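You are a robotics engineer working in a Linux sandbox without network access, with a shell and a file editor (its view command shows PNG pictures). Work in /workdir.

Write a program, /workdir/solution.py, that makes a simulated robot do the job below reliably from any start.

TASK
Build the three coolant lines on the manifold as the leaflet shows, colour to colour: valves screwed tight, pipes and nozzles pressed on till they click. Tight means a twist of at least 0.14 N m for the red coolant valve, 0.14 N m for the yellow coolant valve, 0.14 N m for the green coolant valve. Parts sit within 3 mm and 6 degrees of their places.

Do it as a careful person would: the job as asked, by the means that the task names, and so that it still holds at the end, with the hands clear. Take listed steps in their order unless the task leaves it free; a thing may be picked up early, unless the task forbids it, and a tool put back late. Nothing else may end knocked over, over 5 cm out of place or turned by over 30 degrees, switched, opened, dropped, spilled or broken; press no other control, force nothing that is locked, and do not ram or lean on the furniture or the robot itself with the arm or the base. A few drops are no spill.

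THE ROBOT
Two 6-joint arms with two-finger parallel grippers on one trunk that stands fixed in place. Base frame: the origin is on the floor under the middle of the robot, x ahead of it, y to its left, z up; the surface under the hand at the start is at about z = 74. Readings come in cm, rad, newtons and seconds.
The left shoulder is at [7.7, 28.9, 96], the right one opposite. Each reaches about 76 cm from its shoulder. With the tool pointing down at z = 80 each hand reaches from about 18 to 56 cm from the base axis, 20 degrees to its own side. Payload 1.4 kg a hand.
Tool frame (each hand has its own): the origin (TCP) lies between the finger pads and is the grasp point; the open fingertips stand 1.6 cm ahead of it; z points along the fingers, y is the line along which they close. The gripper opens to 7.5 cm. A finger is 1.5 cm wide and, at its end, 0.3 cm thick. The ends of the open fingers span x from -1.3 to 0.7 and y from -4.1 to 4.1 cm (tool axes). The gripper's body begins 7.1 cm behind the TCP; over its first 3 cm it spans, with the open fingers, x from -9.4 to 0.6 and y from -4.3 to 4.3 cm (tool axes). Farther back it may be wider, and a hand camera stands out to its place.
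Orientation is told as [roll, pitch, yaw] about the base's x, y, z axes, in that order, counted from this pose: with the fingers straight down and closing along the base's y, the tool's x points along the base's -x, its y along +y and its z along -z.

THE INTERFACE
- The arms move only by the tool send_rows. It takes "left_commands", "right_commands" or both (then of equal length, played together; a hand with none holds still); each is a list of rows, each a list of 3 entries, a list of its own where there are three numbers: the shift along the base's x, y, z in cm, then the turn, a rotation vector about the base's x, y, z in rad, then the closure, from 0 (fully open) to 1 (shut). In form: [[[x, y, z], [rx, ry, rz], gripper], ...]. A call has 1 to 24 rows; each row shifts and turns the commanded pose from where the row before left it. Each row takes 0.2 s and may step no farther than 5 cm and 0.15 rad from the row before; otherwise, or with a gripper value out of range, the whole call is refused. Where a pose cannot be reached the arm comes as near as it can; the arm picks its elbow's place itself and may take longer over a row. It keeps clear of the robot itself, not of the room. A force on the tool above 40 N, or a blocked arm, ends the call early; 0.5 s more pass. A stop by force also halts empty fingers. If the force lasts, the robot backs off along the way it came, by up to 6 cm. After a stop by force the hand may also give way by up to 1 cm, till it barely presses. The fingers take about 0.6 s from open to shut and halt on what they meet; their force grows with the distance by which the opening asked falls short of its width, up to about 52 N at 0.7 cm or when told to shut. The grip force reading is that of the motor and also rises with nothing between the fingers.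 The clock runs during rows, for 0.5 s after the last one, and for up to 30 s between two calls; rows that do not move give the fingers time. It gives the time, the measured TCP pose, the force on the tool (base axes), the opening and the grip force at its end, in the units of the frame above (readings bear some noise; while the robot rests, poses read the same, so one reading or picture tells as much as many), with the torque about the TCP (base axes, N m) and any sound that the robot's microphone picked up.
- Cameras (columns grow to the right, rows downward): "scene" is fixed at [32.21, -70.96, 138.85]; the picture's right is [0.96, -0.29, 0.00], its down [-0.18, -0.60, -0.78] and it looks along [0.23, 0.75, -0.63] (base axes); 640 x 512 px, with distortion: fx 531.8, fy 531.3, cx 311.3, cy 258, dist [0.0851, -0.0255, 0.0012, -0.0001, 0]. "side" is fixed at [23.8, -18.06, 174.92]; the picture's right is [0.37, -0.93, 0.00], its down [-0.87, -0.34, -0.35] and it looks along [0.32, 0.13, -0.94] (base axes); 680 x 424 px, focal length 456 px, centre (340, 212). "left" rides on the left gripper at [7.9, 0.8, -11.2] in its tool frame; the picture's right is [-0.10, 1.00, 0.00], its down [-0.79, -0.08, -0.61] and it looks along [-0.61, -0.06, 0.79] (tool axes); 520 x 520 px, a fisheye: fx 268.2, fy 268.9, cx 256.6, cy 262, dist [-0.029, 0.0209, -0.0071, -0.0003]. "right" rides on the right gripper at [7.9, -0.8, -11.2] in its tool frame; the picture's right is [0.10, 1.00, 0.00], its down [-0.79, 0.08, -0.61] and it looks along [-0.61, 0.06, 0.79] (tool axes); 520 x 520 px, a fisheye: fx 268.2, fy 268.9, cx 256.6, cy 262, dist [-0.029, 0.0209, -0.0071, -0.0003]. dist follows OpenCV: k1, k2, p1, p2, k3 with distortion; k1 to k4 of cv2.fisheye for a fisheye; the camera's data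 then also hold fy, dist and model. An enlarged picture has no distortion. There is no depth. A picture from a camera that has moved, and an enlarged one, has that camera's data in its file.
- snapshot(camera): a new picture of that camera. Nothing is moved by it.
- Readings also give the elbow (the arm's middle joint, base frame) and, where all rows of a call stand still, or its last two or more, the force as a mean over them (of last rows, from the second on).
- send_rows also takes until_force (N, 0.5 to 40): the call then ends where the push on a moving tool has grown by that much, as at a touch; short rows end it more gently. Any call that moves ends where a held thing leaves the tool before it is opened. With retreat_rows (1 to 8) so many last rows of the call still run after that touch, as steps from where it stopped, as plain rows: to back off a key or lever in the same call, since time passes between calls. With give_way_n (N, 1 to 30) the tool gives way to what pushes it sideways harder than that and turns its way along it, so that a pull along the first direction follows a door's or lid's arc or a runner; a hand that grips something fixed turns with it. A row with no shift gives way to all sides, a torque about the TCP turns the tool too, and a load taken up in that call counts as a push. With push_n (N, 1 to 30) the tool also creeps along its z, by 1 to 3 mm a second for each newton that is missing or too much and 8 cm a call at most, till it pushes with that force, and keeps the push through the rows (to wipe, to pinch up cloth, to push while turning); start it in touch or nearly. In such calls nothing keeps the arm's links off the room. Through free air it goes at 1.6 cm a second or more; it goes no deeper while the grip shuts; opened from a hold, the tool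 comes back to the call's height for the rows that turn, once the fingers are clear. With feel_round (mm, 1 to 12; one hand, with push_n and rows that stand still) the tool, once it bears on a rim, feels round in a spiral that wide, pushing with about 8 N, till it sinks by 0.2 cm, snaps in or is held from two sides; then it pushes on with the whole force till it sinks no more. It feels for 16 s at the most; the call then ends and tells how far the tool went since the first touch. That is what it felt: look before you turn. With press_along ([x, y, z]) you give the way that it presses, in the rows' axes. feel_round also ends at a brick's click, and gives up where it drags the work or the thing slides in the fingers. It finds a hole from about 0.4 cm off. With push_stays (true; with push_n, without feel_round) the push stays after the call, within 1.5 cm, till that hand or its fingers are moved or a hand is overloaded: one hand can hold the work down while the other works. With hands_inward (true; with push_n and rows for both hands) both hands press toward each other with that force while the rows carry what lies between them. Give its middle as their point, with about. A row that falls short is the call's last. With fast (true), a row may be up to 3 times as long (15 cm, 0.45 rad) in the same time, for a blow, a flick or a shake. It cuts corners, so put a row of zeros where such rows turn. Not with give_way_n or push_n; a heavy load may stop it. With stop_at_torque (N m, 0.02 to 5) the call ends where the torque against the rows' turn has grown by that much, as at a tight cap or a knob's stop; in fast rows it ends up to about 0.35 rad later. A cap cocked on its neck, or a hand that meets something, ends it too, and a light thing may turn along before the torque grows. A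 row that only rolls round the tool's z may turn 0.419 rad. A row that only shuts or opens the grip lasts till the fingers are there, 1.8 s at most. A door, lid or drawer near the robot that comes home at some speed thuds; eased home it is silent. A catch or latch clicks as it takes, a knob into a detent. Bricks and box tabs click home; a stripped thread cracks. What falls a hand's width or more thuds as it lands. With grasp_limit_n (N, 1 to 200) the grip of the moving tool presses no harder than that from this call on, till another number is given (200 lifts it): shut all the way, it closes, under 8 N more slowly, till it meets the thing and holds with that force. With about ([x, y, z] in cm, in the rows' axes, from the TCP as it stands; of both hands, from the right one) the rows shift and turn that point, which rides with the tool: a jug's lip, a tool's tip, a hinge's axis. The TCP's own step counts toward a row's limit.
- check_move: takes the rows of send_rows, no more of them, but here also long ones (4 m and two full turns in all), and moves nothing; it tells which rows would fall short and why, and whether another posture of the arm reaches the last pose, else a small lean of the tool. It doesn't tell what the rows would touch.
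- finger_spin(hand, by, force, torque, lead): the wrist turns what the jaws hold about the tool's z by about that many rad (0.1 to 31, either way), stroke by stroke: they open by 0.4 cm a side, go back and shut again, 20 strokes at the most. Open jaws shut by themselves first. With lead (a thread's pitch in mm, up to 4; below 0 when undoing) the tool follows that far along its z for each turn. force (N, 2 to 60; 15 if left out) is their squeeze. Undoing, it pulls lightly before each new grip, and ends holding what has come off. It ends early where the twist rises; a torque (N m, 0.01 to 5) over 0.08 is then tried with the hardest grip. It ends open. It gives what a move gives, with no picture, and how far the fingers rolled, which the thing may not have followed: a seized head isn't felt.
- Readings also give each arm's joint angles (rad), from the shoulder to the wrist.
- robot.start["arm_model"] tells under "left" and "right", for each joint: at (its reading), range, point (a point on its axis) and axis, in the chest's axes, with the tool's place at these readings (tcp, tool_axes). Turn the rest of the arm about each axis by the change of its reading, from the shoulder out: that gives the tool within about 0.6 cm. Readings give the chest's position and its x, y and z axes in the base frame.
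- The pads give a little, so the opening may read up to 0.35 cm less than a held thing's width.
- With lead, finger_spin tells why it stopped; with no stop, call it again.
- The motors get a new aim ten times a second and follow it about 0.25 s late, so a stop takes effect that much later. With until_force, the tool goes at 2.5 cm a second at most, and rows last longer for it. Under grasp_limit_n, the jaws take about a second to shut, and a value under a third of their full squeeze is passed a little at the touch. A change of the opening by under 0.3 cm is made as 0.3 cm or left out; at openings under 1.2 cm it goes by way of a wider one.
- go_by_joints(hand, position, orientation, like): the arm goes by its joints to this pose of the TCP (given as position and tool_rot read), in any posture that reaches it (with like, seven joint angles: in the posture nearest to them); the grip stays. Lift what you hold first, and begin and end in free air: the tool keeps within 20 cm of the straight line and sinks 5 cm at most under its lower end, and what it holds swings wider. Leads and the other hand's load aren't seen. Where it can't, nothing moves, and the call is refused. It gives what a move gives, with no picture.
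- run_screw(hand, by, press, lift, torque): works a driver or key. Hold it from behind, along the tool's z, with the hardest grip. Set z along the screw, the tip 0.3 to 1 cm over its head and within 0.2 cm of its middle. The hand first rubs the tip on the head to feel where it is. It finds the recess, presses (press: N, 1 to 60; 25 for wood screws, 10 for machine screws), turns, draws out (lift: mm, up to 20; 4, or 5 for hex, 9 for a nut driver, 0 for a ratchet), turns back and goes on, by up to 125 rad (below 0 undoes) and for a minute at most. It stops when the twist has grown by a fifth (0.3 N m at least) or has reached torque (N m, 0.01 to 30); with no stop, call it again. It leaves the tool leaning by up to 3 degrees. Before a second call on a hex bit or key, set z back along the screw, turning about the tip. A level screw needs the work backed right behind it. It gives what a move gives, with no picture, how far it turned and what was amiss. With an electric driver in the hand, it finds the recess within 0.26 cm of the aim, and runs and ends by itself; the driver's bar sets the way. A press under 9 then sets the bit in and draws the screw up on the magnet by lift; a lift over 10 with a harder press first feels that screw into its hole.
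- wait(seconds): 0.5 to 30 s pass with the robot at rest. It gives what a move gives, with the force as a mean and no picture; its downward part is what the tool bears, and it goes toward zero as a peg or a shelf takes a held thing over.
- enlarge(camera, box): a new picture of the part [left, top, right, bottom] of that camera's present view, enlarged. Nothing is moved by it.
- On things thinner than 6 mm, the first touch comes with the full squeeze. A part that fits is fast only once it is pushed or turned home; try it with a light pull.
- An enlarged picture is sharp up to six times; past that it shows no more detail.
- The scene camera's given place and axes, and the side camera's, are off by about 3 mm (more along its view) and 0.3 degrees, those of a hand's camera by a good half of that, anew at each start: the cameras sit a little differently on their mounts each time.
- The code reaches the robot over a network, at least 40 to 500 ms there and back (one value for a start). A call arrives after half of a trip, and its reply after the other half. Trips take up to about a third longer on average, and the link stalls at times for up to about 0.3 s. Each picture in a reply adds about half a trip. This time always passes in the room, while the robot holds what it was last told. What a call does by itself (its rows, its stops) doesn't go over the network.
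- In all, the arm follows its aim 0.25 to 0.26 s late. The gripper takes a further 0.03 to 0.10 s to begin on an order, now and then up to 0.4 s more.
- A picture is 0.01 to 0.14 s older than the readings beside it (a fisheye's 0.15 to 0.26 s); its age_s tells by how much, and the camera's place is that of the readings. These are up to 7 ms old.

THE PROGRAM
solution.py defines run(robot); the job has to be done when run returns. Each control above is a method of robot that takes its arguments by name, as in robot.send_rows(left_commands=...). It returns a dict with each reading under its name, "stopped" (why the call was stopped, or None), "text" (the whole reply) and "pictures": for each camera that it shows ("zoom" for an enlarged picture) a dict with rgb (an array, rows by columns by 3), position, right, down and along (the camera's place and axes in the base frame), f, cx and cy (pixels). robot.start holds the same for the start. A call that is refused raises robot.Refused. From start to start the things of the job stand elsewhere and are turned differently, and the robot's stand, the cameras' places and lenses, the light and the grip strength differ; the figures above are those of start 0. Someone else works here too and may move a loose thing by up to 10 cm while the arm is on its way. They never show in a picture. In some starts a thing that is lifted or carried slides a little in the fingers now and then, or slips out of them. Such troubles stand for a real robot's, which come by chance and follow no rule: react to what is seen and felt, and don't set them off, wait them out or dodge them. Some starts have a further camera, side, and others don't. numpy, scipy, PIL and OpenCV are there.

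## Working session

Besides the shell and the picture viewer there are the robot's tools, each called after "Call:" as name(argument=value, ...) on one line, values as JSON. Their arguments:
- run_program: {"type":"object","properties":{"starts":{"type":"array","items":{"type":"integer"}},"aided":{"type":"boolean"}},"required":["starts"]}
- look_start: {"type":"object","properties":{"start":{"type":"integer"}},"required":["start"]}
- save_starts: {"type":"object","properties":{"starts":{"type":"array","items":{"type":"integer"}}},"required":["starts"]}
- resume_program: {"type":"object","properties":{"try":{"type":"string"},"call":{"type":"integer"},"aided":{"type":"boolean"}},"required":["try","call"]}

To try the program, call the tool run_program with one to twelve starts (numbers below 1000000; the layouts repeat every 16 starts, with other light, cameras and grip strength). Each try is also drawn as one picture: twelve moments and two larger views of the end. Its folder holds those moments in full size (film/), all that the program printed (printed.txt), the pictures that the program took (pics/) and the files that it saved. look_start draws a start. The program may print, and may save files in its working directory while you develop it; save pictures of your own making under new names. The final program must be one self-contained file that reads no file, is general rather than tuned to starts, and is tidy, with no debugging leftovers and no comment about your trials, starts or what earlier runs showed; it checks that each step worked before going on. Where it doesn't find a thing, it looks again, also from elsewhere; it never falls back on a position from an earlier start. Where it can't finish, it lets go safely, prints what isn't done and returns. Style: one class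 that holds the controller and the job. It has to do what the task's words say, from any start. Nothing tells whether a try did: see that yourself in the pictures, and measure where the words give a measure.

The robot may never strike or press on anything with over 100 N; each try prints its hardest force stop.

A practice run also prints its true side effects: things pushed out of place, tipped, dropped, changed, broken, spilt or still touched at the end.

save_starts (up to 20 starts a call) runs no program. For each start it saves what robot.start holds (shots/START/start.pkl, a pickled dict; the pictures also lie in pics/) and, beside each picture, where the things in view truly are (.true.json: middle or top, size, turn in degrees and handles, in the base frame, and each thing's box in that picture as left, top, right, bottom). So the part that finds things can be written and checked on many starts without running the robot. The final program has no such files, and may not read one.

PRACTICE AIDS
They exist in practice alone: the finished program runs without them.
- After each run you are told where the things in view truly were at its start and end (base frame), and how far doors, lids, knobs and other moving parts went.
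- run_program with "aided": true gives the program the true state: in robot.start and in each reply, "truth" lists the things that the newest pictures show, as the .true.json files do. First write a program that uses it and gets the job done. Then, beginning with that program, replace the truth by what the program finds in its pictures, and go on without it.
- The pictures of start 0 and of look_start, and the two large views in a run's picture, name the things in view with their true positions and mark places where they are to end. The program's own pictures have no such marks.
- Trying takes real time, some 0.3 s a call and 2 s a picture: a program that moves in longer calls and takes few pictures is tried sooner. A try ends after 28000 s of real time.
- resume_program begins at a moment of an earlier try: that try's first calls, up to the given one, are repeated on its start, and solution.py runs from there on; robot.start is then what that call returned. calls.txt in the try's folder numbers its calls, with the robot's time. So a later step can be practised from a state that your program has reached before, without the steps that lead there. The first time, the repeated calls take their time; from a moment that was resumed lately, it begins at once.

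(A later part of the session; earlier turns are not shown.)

```bash
cd /workdir/dev; sed -n 1,270p src/f_job.py
```

```text
# ---------------------------------------------------------------- the job

class CoolantLines:
    """Finds the things, steers both arms and builds the three lines."""

    def __init__(self, robot):
        self.robot = robot
        self.random = np.random.default_rng(1)
        self.bench = np.eye(4)
        self.leaflet = None
        self.lenses = {name: make_view(picture, given_pose(picture), name)
                       for name, picture in robot.start['pictures'].items()}
        self.parts = [Record(colour=colour, kind=kind, shape=shape, frame=None, holder=None, handy=False,
                             in_port=False, mounted=False, inspected=False, tried_by=None, moves=0, misses=0, score=0)
                      for (colour, kind), shape in SHAPES.items()]
        self.foreseen, self.leniency = [], 0
        self.clicked = self.moving = False
        self.arms = {name: self.new_arm(name) for name in ('right', 'left')}
        self.fixed_cameras = [name for name in ('side', 'scene') if name in self.lenses]
        self.read(robot.start)

    def new_arm(self, name):
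        start = self.robot.start
        base = pose(place=np.array(start['arm_model'][name]['point'][0]) * [1, 1, 0] + start['chest position'] * Z)
        tool = self.tool_reading(start, name)
        return Record(name=name, base=base, root=base, command=tool, adrift=False, closure=0.0, held=None,
                      errors=new_errors(), mount=inverse(tool) @ self.lenses[name].frame, rest=None)

    # ------------------------------------------------------------ readings and moves

    @staticmethod
    def tool_reading(reply, name):
        rotation = Rotation.from_euler('xyz', reply[name + '_tool_rot']).as_matrix() @ np.diag([-1, 1, -1])
        return pose(rotation, reply[name + '_position'])

    def read(self, reply):
        for name, arm in self.arms.items():
            arm.aim, arm.motors = solve_joints(arm.base, np.array([arm.command, self.tool_reading(reply, name)]))
            arm.joints = arm.motors - PLAY * np.clip((arm.aim - arm.motors) / DEAD_BAND, -1, 1)
            arm.hand = hand_at(arm, arm.joints)
            arm.opening = reply[name + '_grip_width']
            force = reply.get(name + '_mean force', reply[name + '_contact_force'])
            arm.load = (np.array([force, reply[name + '_ft_torque']]) @ self.bench[:3, :3]).ravel()
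            if arm.held:
                arm.held.frame = arm.hand @ arm.grip
        self.clicked |= 'heard: snap' in reply.get('text', '')

    def send(self, arm, waypoints, **options):
        """Commands the arm through these joint angles. Tells whether the rows ran to their end."""
        aims, self.moving = self.rows_through(arm, waypoints), True
        for first in range(0, len(aims), 24):
            command, rows = arm.command, []
            for aim in aims[first:first + 24]:
                step = twist_between(command, chain(arm.base, aim).tool)
                step /= max(1, length(step[:3]) / 4.9, length(step[3:]) / 0.148)
                step = np.round(step / ROW_GRAIN) * ROW_GRAIN
                command = moved(command, step)
                rows.append([step[:3].tolist(), step[3:].tolist(), arm.closure])
            reply = self.robot.send_rows(**{arm.name + '_commands': rows}, **options)
            arm.command = command
            for each in self.arms.values():
                if reply['stopped'] or each is arm and 'out of reach' in reply['text']:
                    each.command, each.adrift = self.tool_reading(reply, each.name), True
            self.read(reply)
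            if arm.held and (arm.opening < 0.3 or 'left the tool' in str(reply['stopped'])):
                arm.held.frame = arm.held.holder = arm.held = None
                ensure(False, 'it slipped out of the fingers')
            if reply['stopped']:
                return False
        return True

    def anchor(self, arm):
        """Sets the commanded pose to a known one. It is lost when a call of either arm is cut short."""
        reply = self.robot.wait(seconds=0.5)
        command = self.tool_reading(reply, arm.name)
        place, attitude, joints = (reply[f'{arm.name}_{key}'] for key in ('position', 'tool_rot', 'joint angles'))
        with suppress(self.robot.Refused):
            reply = self.robot.go_by_joints(hand=arm.name, position=place, orientation=attitude, like=joints)
            arm.command, arm.adrift = command, False
        self.read(reply)

    @staticmethod
    def rows_through(arm, waypoints):
        """Joint angles from the present aim through the waypoints, in steps that a row may take."""
        aims, last = [], arm.aim
        for waypoint in waypoints:
            tools = chain(arm.base, np.linspace(last, waypoint, 41)).tool
            shifts = length(np.diff(tools[:, :3, 3], axis=0))
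            turns = length(np.diff(tools[:, :3, :3], axis=0).reshape(-1, 9)) / np.sqrt(2)
            run = np.r_[0, np.cumsum(np.maximum(shifts / 4.5, turns / 0.135) + 1e-6)]
            shares = np.interp(np.linspace(0, run[-1], 1 + int(np.ceil(run[-1]))), run, np.linspace(0, 1, 41))
            aims += list(last + np.outer(shares[1:], waypoint - last))
            last = waypoint
        return np.array(aims)

    def travel(self, arm, goal):
        """Takes the arm round the things to these joint angles. Tells whether it got there."""
        for _ in range(2):
            self.anchor(arm)
            route = self.route(arm, goal)
            if route is None:
                return False
            if self.send(arm, [*np.repeat(route, 2, 0), goal, goal]):
                return True
        return False

    def follow(self, arm, hands, force=np.zeros(3), free=False, **options):
        """Leads the hand through these poses, each joint's command being ahead by its friction and
        by what this force takes. A hand that is in free air is anchored first if need be."""
        if free and arm.adrift:
            self.anchor(arm)
        path = np.vstack([arm.joints, joints_for(arm, np.array(hands))])
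        lead, aims = np.clip(arm.aim - arm.joints, -2.5 * DEAD_BAND, 2.5 * DEAD_BAND), []
        for k in range(1, len(path)):
            way = path[min(k + 2, len(path) - 1)] - path[k - 1]
            turning = (np.abs(way) > 0.05 * DEG) & (way * lead < 0.5 * DEAD_BAND * np.abs(way))
            lead = np.where(turning, np.sign(way) * (0.8 * DEAD_BAND + PLAY), lead)
            aims.append(path[k] + lead)
        links = chain(arm.root, path[1:])
        aims = aims + lead_for(links, force, links.tool[:, :3, 3])
        return self.send(arm, np.clip(aims, LOWEST - [0, 0, 0.1, 0, 0, 0], HIGHEST), **options)

    def glide(self, arm, goal, step=1.5, **options):
        """Moves the hand straight to this pose, by this many cm a row."""
        twist = twist_between(arm.hand, goal)
        count = int(np.ceil(max(length(twist[:3]), 12 * length(twist[3:]), 1e-3) / step))
        return self.follow(arm, moved(arm.hand, np.outer(np.arange(1, count + 1) / count, twist)), **options)

    def settle(self, arm, goal, tolerance):
        """Brings the hand to this pose through free air."""
        for tries in range(8):
            self.glide(arm, goal, free=True)
            miss = twist_between(arm.hand, goal)
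            if max(length(miss[:3]), 10 * length(miss[3:])) < (tolerance if tries < 4 else 0.2 * tries - 0.4):
                return
        ensure(False, 'the hand does not get to it')

    def set_jaws(self, arm, opening, force=FULL_GRIP):
        arm.closure = float(np.clip(1 - opening / FULL_OPENING, 0, 1))
        self.send(arm, [arm.aim], grasp_limit_n=force)

    # ------------------------------------------------------------ free room

    def known_parts(self, *skipped):
        return [part for part in self.parts if part.frame is not None and not among(part, skipped)]

    @staticmethod
    def arm_balls(arm, joints, opening=None, hands=None):
        hands = hand_at(arm, joints) if hands is None else hands
        balls = [link_balls(chain(arm.root, joints)),
                 carry_balls(hands, hand_balls(arm.opening if opening is None else opening))]
        return np.concatenate(balls, -2)

    def room(self, arm, balls, *skipped, floor=True, now=False):
        """For each set of balls, the gap to the nearest thing, up to 3 cm. Thick links are less well
        known and keep farther from the parts. The other arm counts as parked, unless this is asked
        for travelling now; the robot's body then needs less margin."""
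        bulky = balls + [0, 0, 0, LINK_DOUBT] * (balls[..., 3:] > 3)
        gaps = [np.min(balls[..., 2] - balls[..., 3], -1) + 0.3] * floor + [gap_to_box(balls, *box) for box in FIXTURES]
        gaps += [gap_to_part(bulky, part) for part in self.known_parts(arm.held, *skipped) + self.foreseen]
        if self.leaflet is not None:
            box = carry(self.leaflet, corners(LEAFLET[0], [LEAFLET_DEPTH, *LEAFLET[2, 1:]]))
            gaps.append(gap_to(balls, partial(leaflet_distance, self.leaflet), box.min(0), box.max(0)) + self.leniency)
        outer = carry_balls(self.bench, balls[..., 4 * floor:, :])
        gaps += [gap_to_box(outer, *box) + 1.4 * now for box in ROBOT_BOXES]
        for other in self.arms.values():
            if other is not arm:
                links = chain(other.root, other.joints if now or other.rest is None else other.rest)
                hull = np.vstack([link_balls(links), carry_balls(links.tool, HAND_HULL)])
                gaps.append(gap_to(balls, lambda points: np.min(cdist(points, hull[:, :3]) - hull[:, 3], 1),
                                   hull[:, :3].min(0) - 7, hull[:, :3].max(0) + 7))
        return np.min(gaps, axis=0)

    def arm_room(self, arm, joints):
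        """The gap round the arm and what it holds at each of these joint angles."""
        hands = hand_at(arm, joints)
        balls = self.arm_balls(arm, joints, hands=hands)
        if arm.held:
            balls = np.concatenate([balls, carry_balls(hands @ arm.grip, part_balls(arm.held))], -2)
        return self.room(arm, balls, now=True)

    def route(self, arm, goal):
        """Waypoints to the goal that keep clear of everything, or None. Branches grow from both
        ends, upward, backward and toward the shoulder, till two of them can be joined."""
        ends = np.array([arm.joints, goal])
        places, tight = chain(arm.root, ends).tool[:, :3, 3], self.arm_room(arm, ends) - 0.25

        def clear(start, end, margin):
            path = np.linspace(start, end, 2 + int(length((end - start) * REACHES)))
            away = length(chain(arm.root, path).tool[:, None, :3, 3] - places)
            needed = np.minimum(np.min(tight + 0.1 * margin * away, 1), margin)
            return (self.arm_room(arm, path) >= needed).all()

        trees = [[ends[:1]], [ends[1:]]]
        for count in range(500):
            own, others = trees[count % 2], trees[1 - count % 2]
            branch, margin = own[self.random.integers(len(own))], np.interp(count, (200, 400), (2.0, 1.2))
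            if count:
                hand, spread = chain(arm.root, branch[-1]).tool, self.random.uniform(0, min(0.2 + count / 50, 1))
                ways = np.array([Z, -hand[:3, 2], unit((arm.root - hand)[:3, 3] * [1, 1, 0])])
                via = solve_joints(arm.root, shifted(hand, 16 * spread * self.random.uniform(0, 1, 3) ** 2 @ ways))
                via = np.clip(via + self.random.normal(0, 0.25 * spread ** 2, 6), LOWEST + 0.1, HIGHEST - 0.1)
                if not clear(branch[-1], via, margin):
                    continue
                branch = np.vstack([branch, via])
                own.append(branch)
            for other in sorted(others, key=lambda other: length((other[-1] - branch[-1]) * REACHES))[:2]:
                if clear(branch[-1], other[-1], margin):
                    points = list(np.vstack([branch, other[::-1]] if count % 2 == 0 else [other, branch[::-1]]))
                    for k in range(len(points) - 2, 0, -1):
                        if clear(points[k - 1], points[k + 1], margin):
                            del points[k]
                    return points[1:]
        return None

    # ------------------------------------------------------------ looking

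    def lens(self, camera):
        """The camera's lens at its present pose."""
        lens = self.lenses[camera]
        if camera in self.arms:
            lens.frame = self.arms[camera].hand @ self.arms[camera].mount
        return lens

    def picture(self, camera, point=None, radius=7.0):
        """A new view, enlarged round the point if one is given; None if that is out of sight."""
        if self.moving:
            self.read(self.robot.wait(seconds=0.5))
        self.moving, lens = False, self.lens(camera)
        if point is None:
            picture = self.robot.snapshot(camera=camera)['pictures'][camera]
        else:
            centre, size = project(lens, point), np.array(lens.hidden.shape[::-1])
            if not in_sight(lens, centre):
                return None
            half = np.clip(radius * pixels_per_cm(lens, point), size.min() / 12, size.min() / 3) * size / size.min()
            centre = np.clip(centre, half, size - half)
            box = np.rint(np.r_[centre - half, centre + half]).astype(int).tolist()
            picture = self.robot.enlarge(camera=camera, box=box)['pictures']['zoom']
        view = make_view(picture, lens.frame, camera)
        view.leaflet = self.leaflet
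        self.mask_robot(view)
        return view

    def mask_robot(self, view):
        if view.camera not in self.arms:
            fill_ahead(view, view.hidden, carry(inverse(self.bench), corners((0, -42, 74), (16, 42, 89))))
        for arm in self.arms.values():
            balls = self.arm_balls(arm, arm.joints, hands=arm.hand)
            if view.camera == arm.name:
                balls = balls[-len(hand_balls(0)):-len(PALM)]
                fill_ahead(view, view.hidden, carry(arm.hand, PALM_FACE))
            mask_balls(view, balls)

    def printed_areas(self, view):
        """Where the view shows the parts' colours on other things: rings, labels, barb and leaflet."""
        layer = np.zeros_like(view.hidden)
        patches = [corners(*BARB)]
        for port in PORTS.values():
            patches += [port + circle(1.85), corners((-2, port[1] - 1.5, 2.6), (-2, port[1] + 1.5, 3.75))]
        if self.leaflet is not None:
            face = [np.linspace(a + 0.05 * (b - a), b, 12) for a, b in zip(np.linspace(*LEAFLET[:2], 12),
                                                                           np.linspace(*LEAFLET[:1:-1], 12))]
            patches.append(carry(self.leaflet, np.vstack(face)))
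        for points in patches:
            fill_ahead(view, layer, points)
        return grown(layer, 1)
```

```bash
cd /workdir/dev; sed -n 271,520p src/f_job.py
```

```text
    def measure(self, arm, views, bodies=(), freedoms=(), reach=0.5):
        """Fits the fixtures and these parts to the views and learns from it where the hand is."""
        links, pivot = chain(arm.root, arm.joints), arm.hand[:3, 3]
        spread = hand_spread(arm.errors, arm.joints, links) * 2 + spread_of(0.06, 0.15 * DEG)
        hand, own = Record(frame=arm.hand), [view for view in views if view.camera == arm.name]
        whole = freedom([hand] + own + [arm.held] * bool(arm.held), spread, pivot)
        slack = [freedom([view], spread_of(0.07, 0.04 * DEG), view.frame[:3, 3])
                 for view in views if view.camera != arm.name]
        doubt = np.sqrt(np.trace(spread[3:, 3:]))
        for rough in (doubt > 1.2 * DEG, True):
            if rough:
                twist = np.r_[0, 0, 0, rough_turn(own[0], self.known_parts(), np.clip(3 * doubt, 0.06, 0.16))]
                for thing in whole.things:
                    thing.frame = moved(thing.frame, twist, own[0].frame[:3, 3])
            adjust(views, [FIXED, *bodies], [whole, *freedoms, *slack], self.known_parts(), 1.0 if rough else reach)
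            if rough or own[0].share > 0.35 or FIXED.share > 0.6:
                break
        sure = own[0].share > 0.35 and (FIXED.found > 25 and FIXED.share > 0.4
                                        or any(body.share > 0.55 and not body.holder for body in bodies))
        if sure:
            information = np.linalg.inv(whole.left) - np.linalg.inv(spread)
            noise = np.linalg.inv(information + np.linalg.inv(spread_of(10, 1)))
            seen = noise @ np.linalg.solve(whole.left, twist_between(arm.hand, hand.frame))
            learn_error(arm.errors, arm.joints, links, twist_between(links.tool, arm.hand) + seen,
                        noise + spread_of(0.03, 0.05 * DEG))
        if arm.held:
            arm.grip = inverse(hand.frame) @ arm.held.frame
        arm.hand = hand_at(arm, arm.joints)
        if arm.held:
            arm.held.frame = arm.hand @ arm.grip
        return sure, hand.frame

    def find_bench(self):
        """Finds the manifold and fits the fixed cameras to it. Tells whether it was found."""
        views = [self.picture(camera) for camera in self.fixed_cameras]
        score, bench = max((find_ports(view, (45, 0), 55, TABLE_HEIGHT + PORT_HEIGHT, np.arange(-80, 81, 2) * DEG)
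                            for view in views), key=lambda result: result[0])
        if score < 0.1:
            return False
        self.place_robot(inverse(bench))
        for view in views:
            view.frame = self.lenses[view.camera].frame = inverse(bench) @ view.frame
        return True

    def fit_fixed_cameras(self):
        """Fits the fixed cameras, and the arms' bases along with them, to the fixtures."""
        views = [self.picture(camera) for camera in self.fixed_cameras]
        robot = Record(frame=inverse(self.bench))
        whole = freedom([robot] + views, spread_of([1, 1, 0.05], [1e-4, 1e-4, 2 * DEG]), np.zeros(3))
        mounts = [freedom([view], spread_of(0.4, 0.35 * DEG), view.frame[:3, 3]) for view in views]
        for view, mount in zip(views, mounts):
            mount.twist[3:] = rough_turn(view, [], 2.5 * DEG)
            view.frame = moved(view.frame, mount.twist)
        adjust(views, [FIXED], [whole] + mounts, [], 0.7)
        for view, mount in zip(views[:], mounts):
            self.lenses[view.camera].frame = view.frame
            close = self.close_views([view.camera], 2 * Z, 14)
            for things in (views, whole.things, mount.things):
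                things += close
        adjust(views, [FIXED], [whole] + mounts, [], 0.3)
        for view in views:
            self.lenses[view.camera].frame = view.frame
        self.place_robot(robot.frame)
        self.leaflet = find_leaflet(views[:len(mounts)])[1]

    def place_robot(self, frame):
        self.bench = inverse(frame)
        for arm in self.arms.values():
            arm.root = frame @ arm.base
            arm.hand = hand_at(arm, arm.joints)

    def park(self, arm):
        """Takes the arm to where it hides least of the table and is out of the other's way."""
        if arm.rest is None:
            outward = np.sign(arm.base[1, 3]) * np.arange(-30, 111, 10) * DEG
            choices = np.array([[azimuth, 0.05, 1.75, 1.25, 0, 0] for azimuth in outward])
            balls = self.arm_balls(arm, choices)
            table = np.array(list(product(range(-24, 22, 4), range(-44, 45, 4), [1])))
            costs = 3 * np.abs(outward) + 2 * np.maximum(45 - length(hand_at(arm, choices)[:, :2, 3]), 0)
            for camera in self.fixed_cameras:
                costs += [hidden_by(each, self.lenses[camera].frame[:3, 3], table).sum() for each in balls]
            arm.rest = choices[np.argmin(costs + 1000 * (self.room(arm, balls) < 2))]
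        for _ in range(3):
            if np.abs(arm.joints - arm.rest).max() < 0.1 or self.travel(arm, arm.rest):
                return
            self.glide(arm, shifted(arm.hand, 4 * Z))

    def take_turn(self, arm):
        """Gets the other arm out of this one's way."""
        ensure(not arm.held, 'the hand is not free')
        for other in self.arms.values():
            if other is not arm:
                self.park(other)

    def look_from(self, arm, point, distance=28.0, novelty=0.0):
        """Takes the hand's camera to a steep view of the point; with novelty, to a posture unlike
        those that it has been seen in. Tells whether it got there."""
        bearing = np.arctan2(*carry(inverse(arm.root), point)[1::-1])
        joints = self.random.uniform([bearing - 0.6, -0.3, 0.7, -0.6, -0.7, -1.6],
                                     [bearing + 0.6, 1.3, 2.3, 1.4, 0.7, 1.6], (6000, 6))
        hands = chain(arm.root, joints).tool
        eyes = hands @ arm.mount
        ways = point - eyes[:, :3, 3]
        costs = (4 * angle_between(ways, eyes[:, :3, 2] - 0.15 * eyes[:, :3, 1]) + 2 * angle_between(ways, -Z)
                 + np.abs(length(ways) - distance) / 8 + 0.3 * length(joints - arm.joints)
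                 + 9 * (hands[:, 2, 3] < 12))
        if novelty and len(arm.errors.joints):
            costs -= novelty * np.min(length((joints[:, None] - arm.errors.joints) * [2, 2, 2, 1.5, 1.5, 0.7]), 1)
        best = joints[np.argsort(costs)[:60]]
        return any(self.travel(arm, goal) for goal in best[self.arm_room(arm, best) > 2.5][:3])

    def calibrate(self, arm):
        """Looks at the manifold from several postures to learn where the hand truly is."""
        self.take_turn(arm)
        for _ in range(8):
            if len(arm.errors.joints) >= 3:
                return True
            if self.look_from(arm, self.random.uniform(-4, 4) * Y, 28, 1.5):
                self.measure(arm, [self.picture(arm.name)])
        return False

    def weigh_for(self, view, colour, others, border=0.1):
        """Weighs the view for this colour, leaving out prints and what the other parts account for."""
        unknown = self.printed_areas(view)
        for part in others:
            if part.colour == colour or part.frame[2, 2] > 0.8:
                unknown |= silhouette(view, part, border)
        weigh(view, colour, unknown)

    def loose_parts(self, colour):
        return [part for part in self.parts
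                if part.colour == colour and not (part.mounted or part.holder or part.in_port)]

    def recognise(self, views, point, wanted):
        """Names and places the loose parts that the views show near the point: the wanted ones,
        which are of one colour, and those of that colour that were last seen there. A part that
        was named in doubt elsewhere is placed here instead if it fits clearly better."""
        colour = wanted[0].colour
        kin = [part for part in self.loose_parts(colour) if part.frame is not None and not among(part, wanted)]
        loose = wanted + [part for part in kin if length(middle(part) - point) < 7]
        doubtful = [part for part in kin if part.score < 0.8 and not among(part, loose)]
        others, trials, tried = self.known_parts(*loose), [], []
        while loose:
            for view in views:
                self.weigh_for(view, colour, others)
            for view in views:
                for pixel in stains(view, 0.5):
                    spot = at_height(view, pixel, 1.5)
                    fresh = all(length(spot - other) > 0.3 for seen, other in tried if seen is view)
                    if fresh and length(spot - point) < 6:
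                        tried.append((view, spot))
                        trials += [(part, fitted(views, part, frame, others))
                                   for part in loose + doubtful for frame in likely_poses(view, part, pixel)]
            trials = [(part, trial) for part, trial in trials
                      if trial.score > (part.score + 0.1 if among(part, doubtful) else 0.55)]
            if not trials:
                break
            part, best = max(trials, key=lambda trial: trial[1].score)
            part.frame, part.score = best.frame, best.score
            others, loose = others + [best], [other for other in loose if other is not part]
            trials = [trial for trial in trials
                      if trial[0] is not part and gap_to_part(part_balls_at(trial[1]), best) > -0.5]

    def close_views(self, cameras, point, radius):
        return list(filter(None, [self.picture(camera, point, radius) for camera in cameras]))

    def missing(self, view, part):
        """Whether the part's place is unknown or the view shows that it is no longer there."""
        if part.frame is None:
            return True
        self.weigh_for(view, part.colour, self.known_parts(part))
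        return likeness(view, part)[0] < -0.15 and in_sight(view, project(view, middle(part)))

    def search(self, camera):
        """Seeks the missing parts: enlarges each patch of their colours in the camera's view that
        no known part accounts for."""
        view = self.picture(camera)
        if camera in self.arms:
            self.measure(self.arms[camera], [view])
        cameras = [camera] + [other for other in self.fixed_cameras if other != camera]
        self.search_upright(cameras, [(part, peg) for part in self.parts if part.kind == 'pipe' for peg in RACK_PEGS])
        self.search_upright(cameras, [(part, self.seat(part) + 0.3 * Z) for part in self.parts if self.due(part)])
        for colour in PORTS:
            visited = []
            for _ in range(6):
                wanted = [part for part in self.loose_parts(colour) if self.missing(view, part)]
                self.weigh_for(view, colour, self.known_parts(), 0.5)
                points = [at_height(view, pixel, 1.5) for pixel in stains(view, 0.4)]
                points = [point for point in points if all(length(point - other) > 3 for other in visited)]
                if not wanted or not points:
                    break
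                visited.append(points[0])
                self.recognise(self.close_views(cameras, points[0], 10), points[0], wanted)

    def search_upright(self, cameras, choices):
        """Tries pairs of a part and a spot that it may stand on, and places the unknown parts that
        do, the likeliest first."""
        choices = [(part, spot) for part, spot in choices if part.frame is None]
        views = choices and self.close_views(cameras, np.mean([spot for _, spot in choices], 0) + 4 * Z, 13)
        while views and choices:
            others, trials = self.known_parts(), []
            for part, spot in choices:
                for view in views:
                    self.weigh_for(view, part.colour, others)
                trials.append(fitted(views, part, pose(place=spot), others))
            best = int(np.argmax([trial.score for trial in trials]))
            if trials[best].score < 0.55:
                return
            part, taken = choices[best]
            part.frame, part.score = trials[best].frame, trials[best].score
            part.in_port = part.kind == 'valve'
            choices = [(other, spot) for other, spot in choices if other is not part and length(spot - taken) > 1]

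    def search_table(self):
        for camera in self.fixed_cameras:
            self.search(camera)

    def survey(self, wanted):
        """Seeks the wanted parts, by the fixed cameras and then by the hands'. Tells whether all
        are found."""
        for arm in self.arms.values():
            self.park(arm)
        self.search_table()
        for x, y in ((6, 12), (6, -12), (8, 34), (8, -34), (-16, 22), (-16, -22), (-12, 45), (-12, -45), (-18, 0)):
            if all(part.frame is not None for part in wanted):
                return True
            point = np.array([x, y, 0.0])
            arm = min(self.arms.values(), key=lambda arm: length(arm.root[:3, 3] - point))
            self.take_turn(arm)
            if self.look_from(arm, point, 34):
                self.search(arm.name)
        return all(part.frame is not None for part in wanted)

    def prepare(self):
        """Finds the manifold, with the arms swung aside if need be, then the hands and the parts."""
        for swings in range(4):
            if self.find_bench():
                break
            ensure(swings < 3, 'the manifold was not found')
            for arm in self.arms.values():
                self.send(arm, [arm.aim + np.sign(arm.base[1, 3]) * 0.75 * np.eye(6)[0]])
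        for arm in self.arms.values():
            self.park(arm)
        self.fit_fixed_cameras()
        self.search_table()
        for arm in self.arms.values():
            ensure(self.calibrate(arm), f'the {arm.name} camera does not find the manifold')
        self.survey(self.parts)
```

```bash
cd /workdir/dev; sed -n 1,330p src/g_job.py
```

```text
    # ------------------------------------------------------------ planning

    def part(self, colour, kind):
        return next(part for part in self.parts if (part.colour, part.kind) == (colour, kind))

    def support(self, part):
        """The part that this one is pressed on; None for a valve."""
        return self.part(part.colour, KINDS[KINDS.index(part.kind) - 1]) if part.kind != 'valve' else None

    def due(self, part):
        """Whether what the part goes on is ready for it."""
        return not part.mounted and (part.kind == 'valve' or self.support(part).mounted)

    def seat(self, part):
        """Where the part's foot belongs."""
        below = self.support(part)
        if below is None:
            return PORTS[part.colour] - THREAD_LENGTH * Z
        if not below.mounted:
            return self.seat(below) + (below.shape.length - SOCKET_DEPTH) * Z
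        return carry(below.frame, (below.shape.length - SOCKET_DEPTH) * Z)

    @contextmanager
    def foreseeing(self, part):
        """Counts the parts that come before this one as standing in their places already."""
        turn_of = list(SHAPES).index((part.colour, part.kind))
        self.foreseen = [placed(other, pose(place=self.seat(other)))
                         for other in self.parts[:turn_of] if not other.mounted]
        try:
            yield
        finally:
            self.foreseen = []

    def posture_costs(self, arm, hands, openings, *skipped):
        """For each pose of the hand, a cost that grows as joints near their limits, the arm nears
        things or the leaflet blocks its camera; infinite where it can't be."""
        costs = np.full(len(hands), np.inf)
        near = leeway(solve_joints(arm.root, hands)) > -0.15
        if near.any():
            joints = joints_for(arm, hands[near])
            free = leeway(joints)
            balls = self.arm_balls(arm, joints, np.broadcast_to(openings, len(hands))[near], hands[near])
            gaps = self.room(arm, balls, *skipped)
            costs[near] = np.where((free > 0.03) & (gaps > 0.15),
                                   5 * np.maximum(0.3 - free, 0) + 6 * np.maximum(0.55 - gaps, 0)
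                                   + 0.5 * np.maximum(1.2 - gaps, 0), np.inf)
            sightlines = carry(hands[near], np.linspace(arm.mount[:3, 3], 3 * Z, 8))
            costs[near] += 3 * (leaflet_distance(self.leaflet, sightlines).min(1) < 0)
        return costs

    def mounting_poses(self, arm, part, grip, width):
        """The part's seated poses, turned clockwise all round, and their costs with this grip. A
        pose costs more where there is no room to either side of it, or for the command to push."""
        seats = pose(spin(Z, np.arange(0, -360, -10) * DEG), self.seat(part))
        hands = seats @ grip
        joints = solve_joints(arm.root, hands)
        costs = np.maximum(*(self.posture_costs(arm, shifted(hands, rise * Z), width + 1.5, part) for rise in (0, 3.5)))
        costs += 0.25 * sum(np.minimum(np.roll(costs, steps), 2) for steps in (1, -1, -2))
        if part.kind != 'valve':
            pushing = joints + lead_for(chain(arm.root, joints), -PUSHES[1] * Z, seats[:, :3, 3])
            balls = carry_balls(chain(arm.base, pushing).tool, hand_balls(width))
            gaps = np.min([gap_to_box(balls, *box) for box in ROBOT_BOXES], 0)
            costs += np.clip(1.5 - gaps, 0, 3) + np.clip(-8 * leeway(pushing), 0, 2)
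        return seats, costs + 0.8 * np.abs(joints[:, 5])

    def mounting_costs(self, part):
        """For each arm, the stations and slants of the grips that it can mount the part with, and
        what they cost more than the best. An arm that has just failed at it costs more."""
        costs = {name: {} for name in self.arms}
        stations, slants = map(enumerate, MOUNTING_GRIPS[part.kind])
        for (name, arm), (i, station), (j, slant) in product(self.arms.items(), stations, slants):
            cost = self.mounting_poses(arm, part, grip_across(station, slant * DEG, 0.5, 0.0), 2.8)[1].min()
            if cost < np.inf:
                costs[name][station, slant] = cost + 0.25 * (i + j) + (name == part.tried_by)
        least = min((cost for each in costs.values() for cost in each.values()), default=0)
        return {name: {key: cost - least for key, cost in each.items()} for name, each in costs.items()}

    def plan_pick(self, arm, part, grips, near=None):
        """The best way for the arm to take the part with one of these grips, if there is any; given
        a pose of the hand, grips near it are preferred."""
        hands, plans = part.frame @ grips.poses, []
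        ways = -hands[:, :3, 2] if part.frame[2, 2] > 0.8 else np.tile(Z, (len(hands), 1))
        detours = 0 if near is None else length((hands - near).reshape(-1, 16) * np.tile([1, 1, 1, 0.2], 4))
        for spare, extra in ((1.8, 0), (0.9, 0.8)):
            openings = np.minimum(grips.widths + spare, FULL_OPENING)
            costs = grips.costs + extra + detours + self.posture_costs(arm, hands, openings)
            plans += [Record(arm=arm, hand=hands[i], way=ways[i], opening=openings[i], width=grips.widths[i],
                             doubt=grips.doubts[i], cost=costs[i]) for i in np.argsort(costs)[:40] if costs[i] < np.inf]
        for plan in sorted(plans, key=lambda plan: plan.cost):
            approach = shifted(plan.hand, np.outer((1, 2, 3.5, 5.5), plan.way))
            if (self.posture_costs(arm, approach, plan.opening).max() < np.inf
                    and self.posture_costs(arm, plan.hand[None], plan.width, part)[0] < np.inf):
                return plan
        return None

    def best_pick(self, part, grips_for, arms):
        """The best plan of any of these arms. It keeps the function that gives an arm's grips."""
        plan = cheapest(self.plan_pick(arm, part, grips_for(arm)) for arm in arms)
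        if plan:
            plan.grips_for = grips_for
        return plan

    def plan_mounting_pick(self, part):
        with self.foreseeing(part):
            costs = self.mounting_costs(part)
            return self.best_pick(part, lambda arm: mounting_grips(part, costs[arm.name]),
                                  [arm for name, arm in self.arms.items() if costs[name]])

    def plan_moving_pick(self, part):
        return self.best_pick(part, lambda arm: moving_grips(part), self.arms.values())

    def drawing_ways(self, arm, part, stroke):
        """Level directions, and what the part gains in room and nearness if drawn this far in each."""
        ways = circle(1, 0, 24)
        shifts = ways[:, None] * np.linspace(0, stroke, stroke + 1)[:, None]
        trails = carry_balls(shifted(part.frame, shifts), part_balls(part))
        gaps = self.room(arm, trails, part, floor=False)
        far = np.maximum(length(trails[..., :2].mean(2) - arm.root[:2, 3]), 58)
        return ways, np.where(gaps.min(1) > np.minimum(gaps[:, 0], 0.3) - 0.15,
                              gaps[:, -1] - gaps[:, 0] + 2 * (far[:, 0] - far[:, -1]), 0)

    def dragging_grips(self, arm, part):
        """Pinches that are drawn at random, then twice more near the best so far."""
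        bounds = np.array([[-0.9, 0, -0.85, 0.6, 0.4, -0.1], [0.9, 1.15, 0.85, part.shape.length - 0.6, 1.15, 0.4]])
        grips, choices = pinches(part, arm, self.random.uniform(*bounds, (80000, 6)))
        for spread in (0.06, 0.03):
            costs = grips.costs + self.posture_costs(arm, part.frame @ grips.poses, grips.widths + 1.3)
            best = choices[np.argsort(costs)[:min(100, np.isfinite(costs).sum())]]
            near = self.random.normal(best, spread * np.ptp(bounds, axis=0), (30, *best.shape))
            grips, choices = pinches(part, arm, np.vstack([best, *np.clip(near, *bounds)]))
        return grips

    def plan_drag(self, part):
        return self.best_pick(part, lambda arm: self.dragging_grips(arm, part),
                              [arm for arm in self.arms.values() if self.drawing_ways(arm, part, 4)[1].max() > 1])

    def plan_shift(self, part, plan):
        """The most useful shift over the table that the hand can make with the pinched part."""
        shifts, merits = [np.zeros(3)], [-np.inf]
        for stroke in (2, 4, 6, 9):
            for way, gain in zip(*self.drawing_ways(plan.arm, part, stroke)):
                if gain > 0:
                    path = np.vstack([np.linspace(way, stroke * way, stroke) + 0.3 * Z, stroke * way + 5 * Z])
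                    costs = self.posture_costs(plan.arm, shifted(plan.hand, path), plan.opening, part)
                    shifts.append(stroke * way)
                    merits.append(gain - costs[-2] - 0.3 * costs.max())
        return shifts[np.argmax(merits)]

    def plan_rake(self, arm, part):
        """The best way to draw the part with the shut fingers to more room or within reach; it is
        taken to yield square to where they touch it. Fingers that only lie on it stop before their
        tips pass its top, where they would shoot it away."""
        (compass, gains), centre = self.drawing_ways(arm, part, 4), middle(part)
        if gains.max() < 0.5:
            return None
        ways = compass[self.random.choice(np.argsort(-gains)[:7], 60000)]
        lean, aside, roll, behind, beside = self.random.uniform(
            [0, -0.9, -2, 0.5, -3], [1.35, 0.9, 2, 2 + part.shape.length / 2, 3], (len(ways), 5)).T
        tips = centre - ways * behind[:, None] + np.cross(Z, ways) * beside[:, None]
        rotations = leaning(arm, part, aside, lean, roll)
        hands = pose(rotations, tips + 3 * Z - rotations @ FINGERTIP)
        kept = np.flatnonzero(leeway(solve_joints(arm.root, shifted(hands, -1.5 * Z))) > 0)[:3000]
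        if not len(kept):
            return None
        hands, ways = hands[kept], ways[kept]
        for _ in range(6):
            balls = carry_balls(hands, hand_balls(0))
            hands[:, 2, 3] -= np.minimum(gap_to_part(balls, part), np.min(balls[..., 2] - balls[..., 3], 1) - 0.3)
        balls = carry_balls(shifted(hands, 1.5 * ways), hand_balls(0))
        depths = balls[..., 3] - part_distance(part, balls[..., :3].reshape(-1, 3)).reshape(len(balls), -1)
        bites, touch = depths.max(1), balls[np.arange(len(balls)), depths.argmax(1), :3]
        yields = np.argmin([part_distance(part, touch - bites[:, None] * ways + 0.3 * way) for way in compass], 0)
        overhangs = carry(hands, FINGERTIP) - centre
        strokes = np.clip(-1.6 * np.sum(overhangs * ways, 1) + 5 * (overhangs[:, 2] < 0.4), 0.5, 5)
        costs = (self.posture_costs(arm, hands, 0, part) + 1.2 * np.abs(np.cross(touch - centre, ways)[:, 2])
                 - (1 + 0.5 * gains[yields]) * strokes * np.sqrt(np.clip(bites, 0, 0.8)))
        for i in np.argsort(costs)[:60]:
            path = shifted(hands[i], np.array([2 * ways[i], 4 * ways[i], 2 * Z, 5 * Z]))
            if costs[i] < np.inf and bites[i] > 0.15 and self.posture_costs(arm, path, 0, part).max() < np.inf:
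                return Record(arm=arm, hand=hands[i], way=ways[i], stroke=strokes[i], cost=costs[i])
        return None

    def best_rake(self, part):
        return cheapest(self.plan_rake(arm, part) for arm in self.arms.values())

    def free_places(self, arm, part):
        """Poses in which the part could lie on free table, and what each costs the arm that takes
        it from there to mount it; near the lines, its wrist would lack room."""
        radius = max(3.5, part.shape.length / 2)
        spots = np.array(list(product(range(-30, 19, 3), range(-45, 46, 3), [radius])))
        spots = spots[np.abs(length(spots[:, :2] - arm.root[:2, 3]) - 40) < 12]
        gaps = self.room(arm, np.c_[spots, spots[:, 2]][:, None], floor=False)
        spots, gaps = spots[gaps > 1.2], gaps[gaps > 1.2]
        headings = lying(part, np.arange(0, 360, 15) * DEG)
        places = centred(part, headings, spots[:, None] * [1, 1, 0] + part.shape.height * Z).reshape(-1, 4, 4)
        costs = np.full(len(places), 12.0)
        for name, each in self.mounting_costs(part).items():
            for (station, slant), cost in each.items():
                joints = solve_joints(self.arms[name].root, places @ grip_across(station, slant * DEG, 0.5, 0.0))
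                costs = np.minimum(costs, cost + 12 * np.maximum(0.45 - leeway(joints), 0) + 0.4 * np.abs(joints[:, 5]))
        crowding = 1.5 * (3 - gaps) + 0.12 * np.maximum(19 - box_distance(spots, *BAR), 0)
        return places, costs + np.repeat(crowding, len(headings))

    def plan_put_down(self, arm, height, steepening):
        """Poses of the hand that lay the held part this high over the table, best first. The hand
        is turned by this share of the way from laying the part flat to pointing straight down."""
        part, grip = arm.held, inverse(arm.grip)
        places, costs = self.free_places(arm, part)
        vertices, hands, totals = np.vstack([solid for _, solid in part.shape.solids]), [], []
        for tilt in np.arange(-45, 46, 15) * DEG:
            rolled = places @ pose(spin(Z, tilt - np.arctan2(grip[1, 2], grip[0, 2])))
            way, down = grip[:3, 2], -rolled[0, 2, :3]
            twist = np.r_[0, 0, 0, steepening * angle_between(way, down) * unit(np.cross(way, down))]
            rolled = rolled @ moved(np.eye(4), twist, part.shape.length / 2 * Z)
            lever = rolled[0, 2, 1] * (part.kind == 'valve')
            hands.append(shifted(rolled, (height - carry(rolled[0], vertices)[:, 2].min()) * Z) @ grip)
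            totals.append(costs + abs(tilt) + 2 * abs(lever) + 3 * (lever < -0.45))
        hands, totals = np.concatenate(hands), np.concatenate(totals)
        totals += 12 * np.maximum(0.35 - leeway(solve_joints(arm.root, hands)), 0)
        best = np.argsort(totals)[:600]
        totals = totals[best] + np.maximum(*(self.posture_costs(arm, shifted(hands[best], rise * Z), arm.opening + 1.5)
                                             for rise in (0.25, 5)))
        return hands[best[np.argsort(totals)[:np.sum(totals < np.inf)]]]

    # ------------------------------------------------------------ picking and putting down

    def go_to(self, arm, hand):
        ensure(self.travel(arm, joints_for(arm, hand)), 'the arm found no free way')

    def check_place(self, arm, part):
        """Finds the part anew from close by. Gives how far it lies from where it was expected."""
        point, others, radius = middle(part), self.known_parts(part), part.shape.length / 2 + 3.5
        expected, fixed = part.frame, self.close_views(self.fixed_cameras, point, radius)
        self.measure(arm, [self.picture(arm.name)] + fixed, [part],
                     [freedom([part], spread_of([0.3, 0.3, 0.15], 4 * DEG), point)], 1.0)
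        views = self.close_views([arm.name], point, radius) + fixed
        for view in views:
            self.weigh_for(view, part.colour, others)
        trial = max((fitted(views, part, frame, others) for frame in (expected, part.frame)),
                    key=lambda trial: trial.score)
        part.frame, part.score = None, 0.55
        if trial.score < 0.68 and trial.share < 0.7:
            self.recognise(views, point, [part])
            self.search_upright([arm.name] + self.fixed_cameras, [(part, expected[:3, 3])] * int(expected[2, 2] > 0.9))
        taken = any(other.colour == part.colour and gap_to_part(part_balls_at(trial), other) < -1
                    for other in self.known_parts(part))
        if not taken and (trial.score > part.score - 0.05 or part.frame is None and trial.share > 0.6):
            part.frame, part.score = trial.frame, trial.score
        ensure(part.frame is not None, 'it is no longer where it was seen')
        return middle(part) - point

    def close_in(self, arm, hand, way, force):
        """Brings the open hand to this pose, from this side, and shuts it."""
        self.settle(arm, shifted(hand, 2.6 * way), 0.15)
        for height in (0.5, 0, 0):
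            self.glide(arm, shifted(hand, height * way), 0.7)
        self.set_jaws(arm, 0, force)

    def grasp(self, part, plan, force):
        """Shuts the fingers on the part. The plan is made anew after each look; gives the last."""
        arm, grips_for = plan.arm, plan.grips_for
        self.take_turn(arm)
        self.set_jaws(arm, plan.opening)
        self.go_to(arm, shifted(plan.hand, 5.5 * plan.way))
        for height in (5.5, 3.0):
            self.glide(arm, shifted(plan.hand, height * plan.way), free=True)
            ensure(length(self.check_place(arm, part)) < 3, 'it has been moved')
            plan = self.plan_pick(arm, part, grips_for(arm), plan.hand)
            ensure(plan, 'it can not be gripped as it lies')
            twist = twist_between(arm.hand, shifted(plan.hand, height * plan.way))
            if length(twist[3:]) > 0.3 or length(twist[:3]) > 2:
                self.go_to(arm, shifted(plan.hand, 5.5 * plan.way))
        self.set_jaws(arm, plan.opening)
        self.close_in(arm, plan.hand, plan.way, force)
        if not 0.4 < arm.opening < plan.width + plan.doubt + 1.1:
            self.set_jaws(arm, plan.opening)
            self.glide(arm, shifted(arm.hand, 5.5 * plan.way))
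            ensure(False, 'the fingers missed it')
        return plan

    def pick(self, part, plan):
        """Takes the part and lifts it. Gives the arm."""
        arm, plan = plan.arm, self.grasp(part, plan, FULL_GRIP)
        arm.held, part.holder, arm.grip = part, arm.name, inverse(plan.hand) @ part.frame
        self.glide(arm, shifted(arm.hand, 4 * Z), 1.0)
        self.measure_grip(arm, 1.0)
        return arm

    def measure_grip(self, arm, doubt, support=None):
        """Measures how the part lies in the fingers, with this much (cm) doubt; if it isn't found
        so, it is sought as far as it may have slid. Tells whether it was seen well enough."""
        part, results = arm.held, [(0.28, False, arm.grip)]
        point = middle(part) if part.kind != 'pipe' else carry(part.frame, 3 * Z)
        for sought in (False, True):
            views = [self.picture(arm.name)] + self.close_views([arm.name] + self.fixed_cameras, point, 7)
            if sought:
                frames, doubt = arm.hand @ SLIDES @ arm.grip, 1
                scores = -0.03 * length((SLIDES - np.eye(4)).reshape(-1, 16))
                for view in views[:1] + [view for view in views if view.camera != arm.name]:
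                    view = shrunk(view, min(1, 10 / pixels_per_cm(view, point)))
                    self.weigh_for(view, part.colour, self.known_parts(part))
                    scores += [likeness(view, placed(part, frame))[0] for frame in frames]
                part.frame = frames[scores.argmax()]
            axes = block_diag(arm.hand[:3, :3], arm.hand[:3, :3])
            spread = axes @ spread_of(doubt * np.array([0.35, 0.2, 0.35]), doubt * np.array([4, 8, 4]) * DEG) @ axes.T
            freedoms = [freedom([part], spread, arm.hand[:3, 3])]
            if support is not None:
                freedoms.append(freedom([support], spread_of(0.02, 0.3 * DEG), support.frame[:3, 3]))
            self.measure(arm, views, [part] + [support] * bool(support), freedoms, 0.3 + 0.4 * doubt)
            results.append((part.share, True, arm.grip))
            if part.share > 0.48:
                break
        _, seen, arm.grip = max(results, key=lambda result: result[0])
        part.frame = arm.hand @ arm.grip
        return seen

    def let_go(self, arm, way):
        """Opens the fingers and draws the hand back this way."""
        part, arm.held, part.holder = arm.held, None, None
        self.set_jaws(arm, arm.opening + 1.6)
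        self.glide(arm, shifted(arm.hand, way), 1.0)

    def put_down(self, arm):
        """Lays the held part where it can best be taken for mounting."""
        for height, steepening in ((0.1, 0), (1.2, 0), (0.3, 0.25), (1.2, 0.5), (1.2, 1), (3, 1)):
            hands, costs = self.plan_put_down(arm, height, steepening)[:160:20], []
            for hand in hands:
                plan = self.plan_mounting_pick(placed(arm.held, shifted(hand, (0.1 - height) * Z) @ arm.grip))
                costs.append(plan.cost if plan else 9)
```

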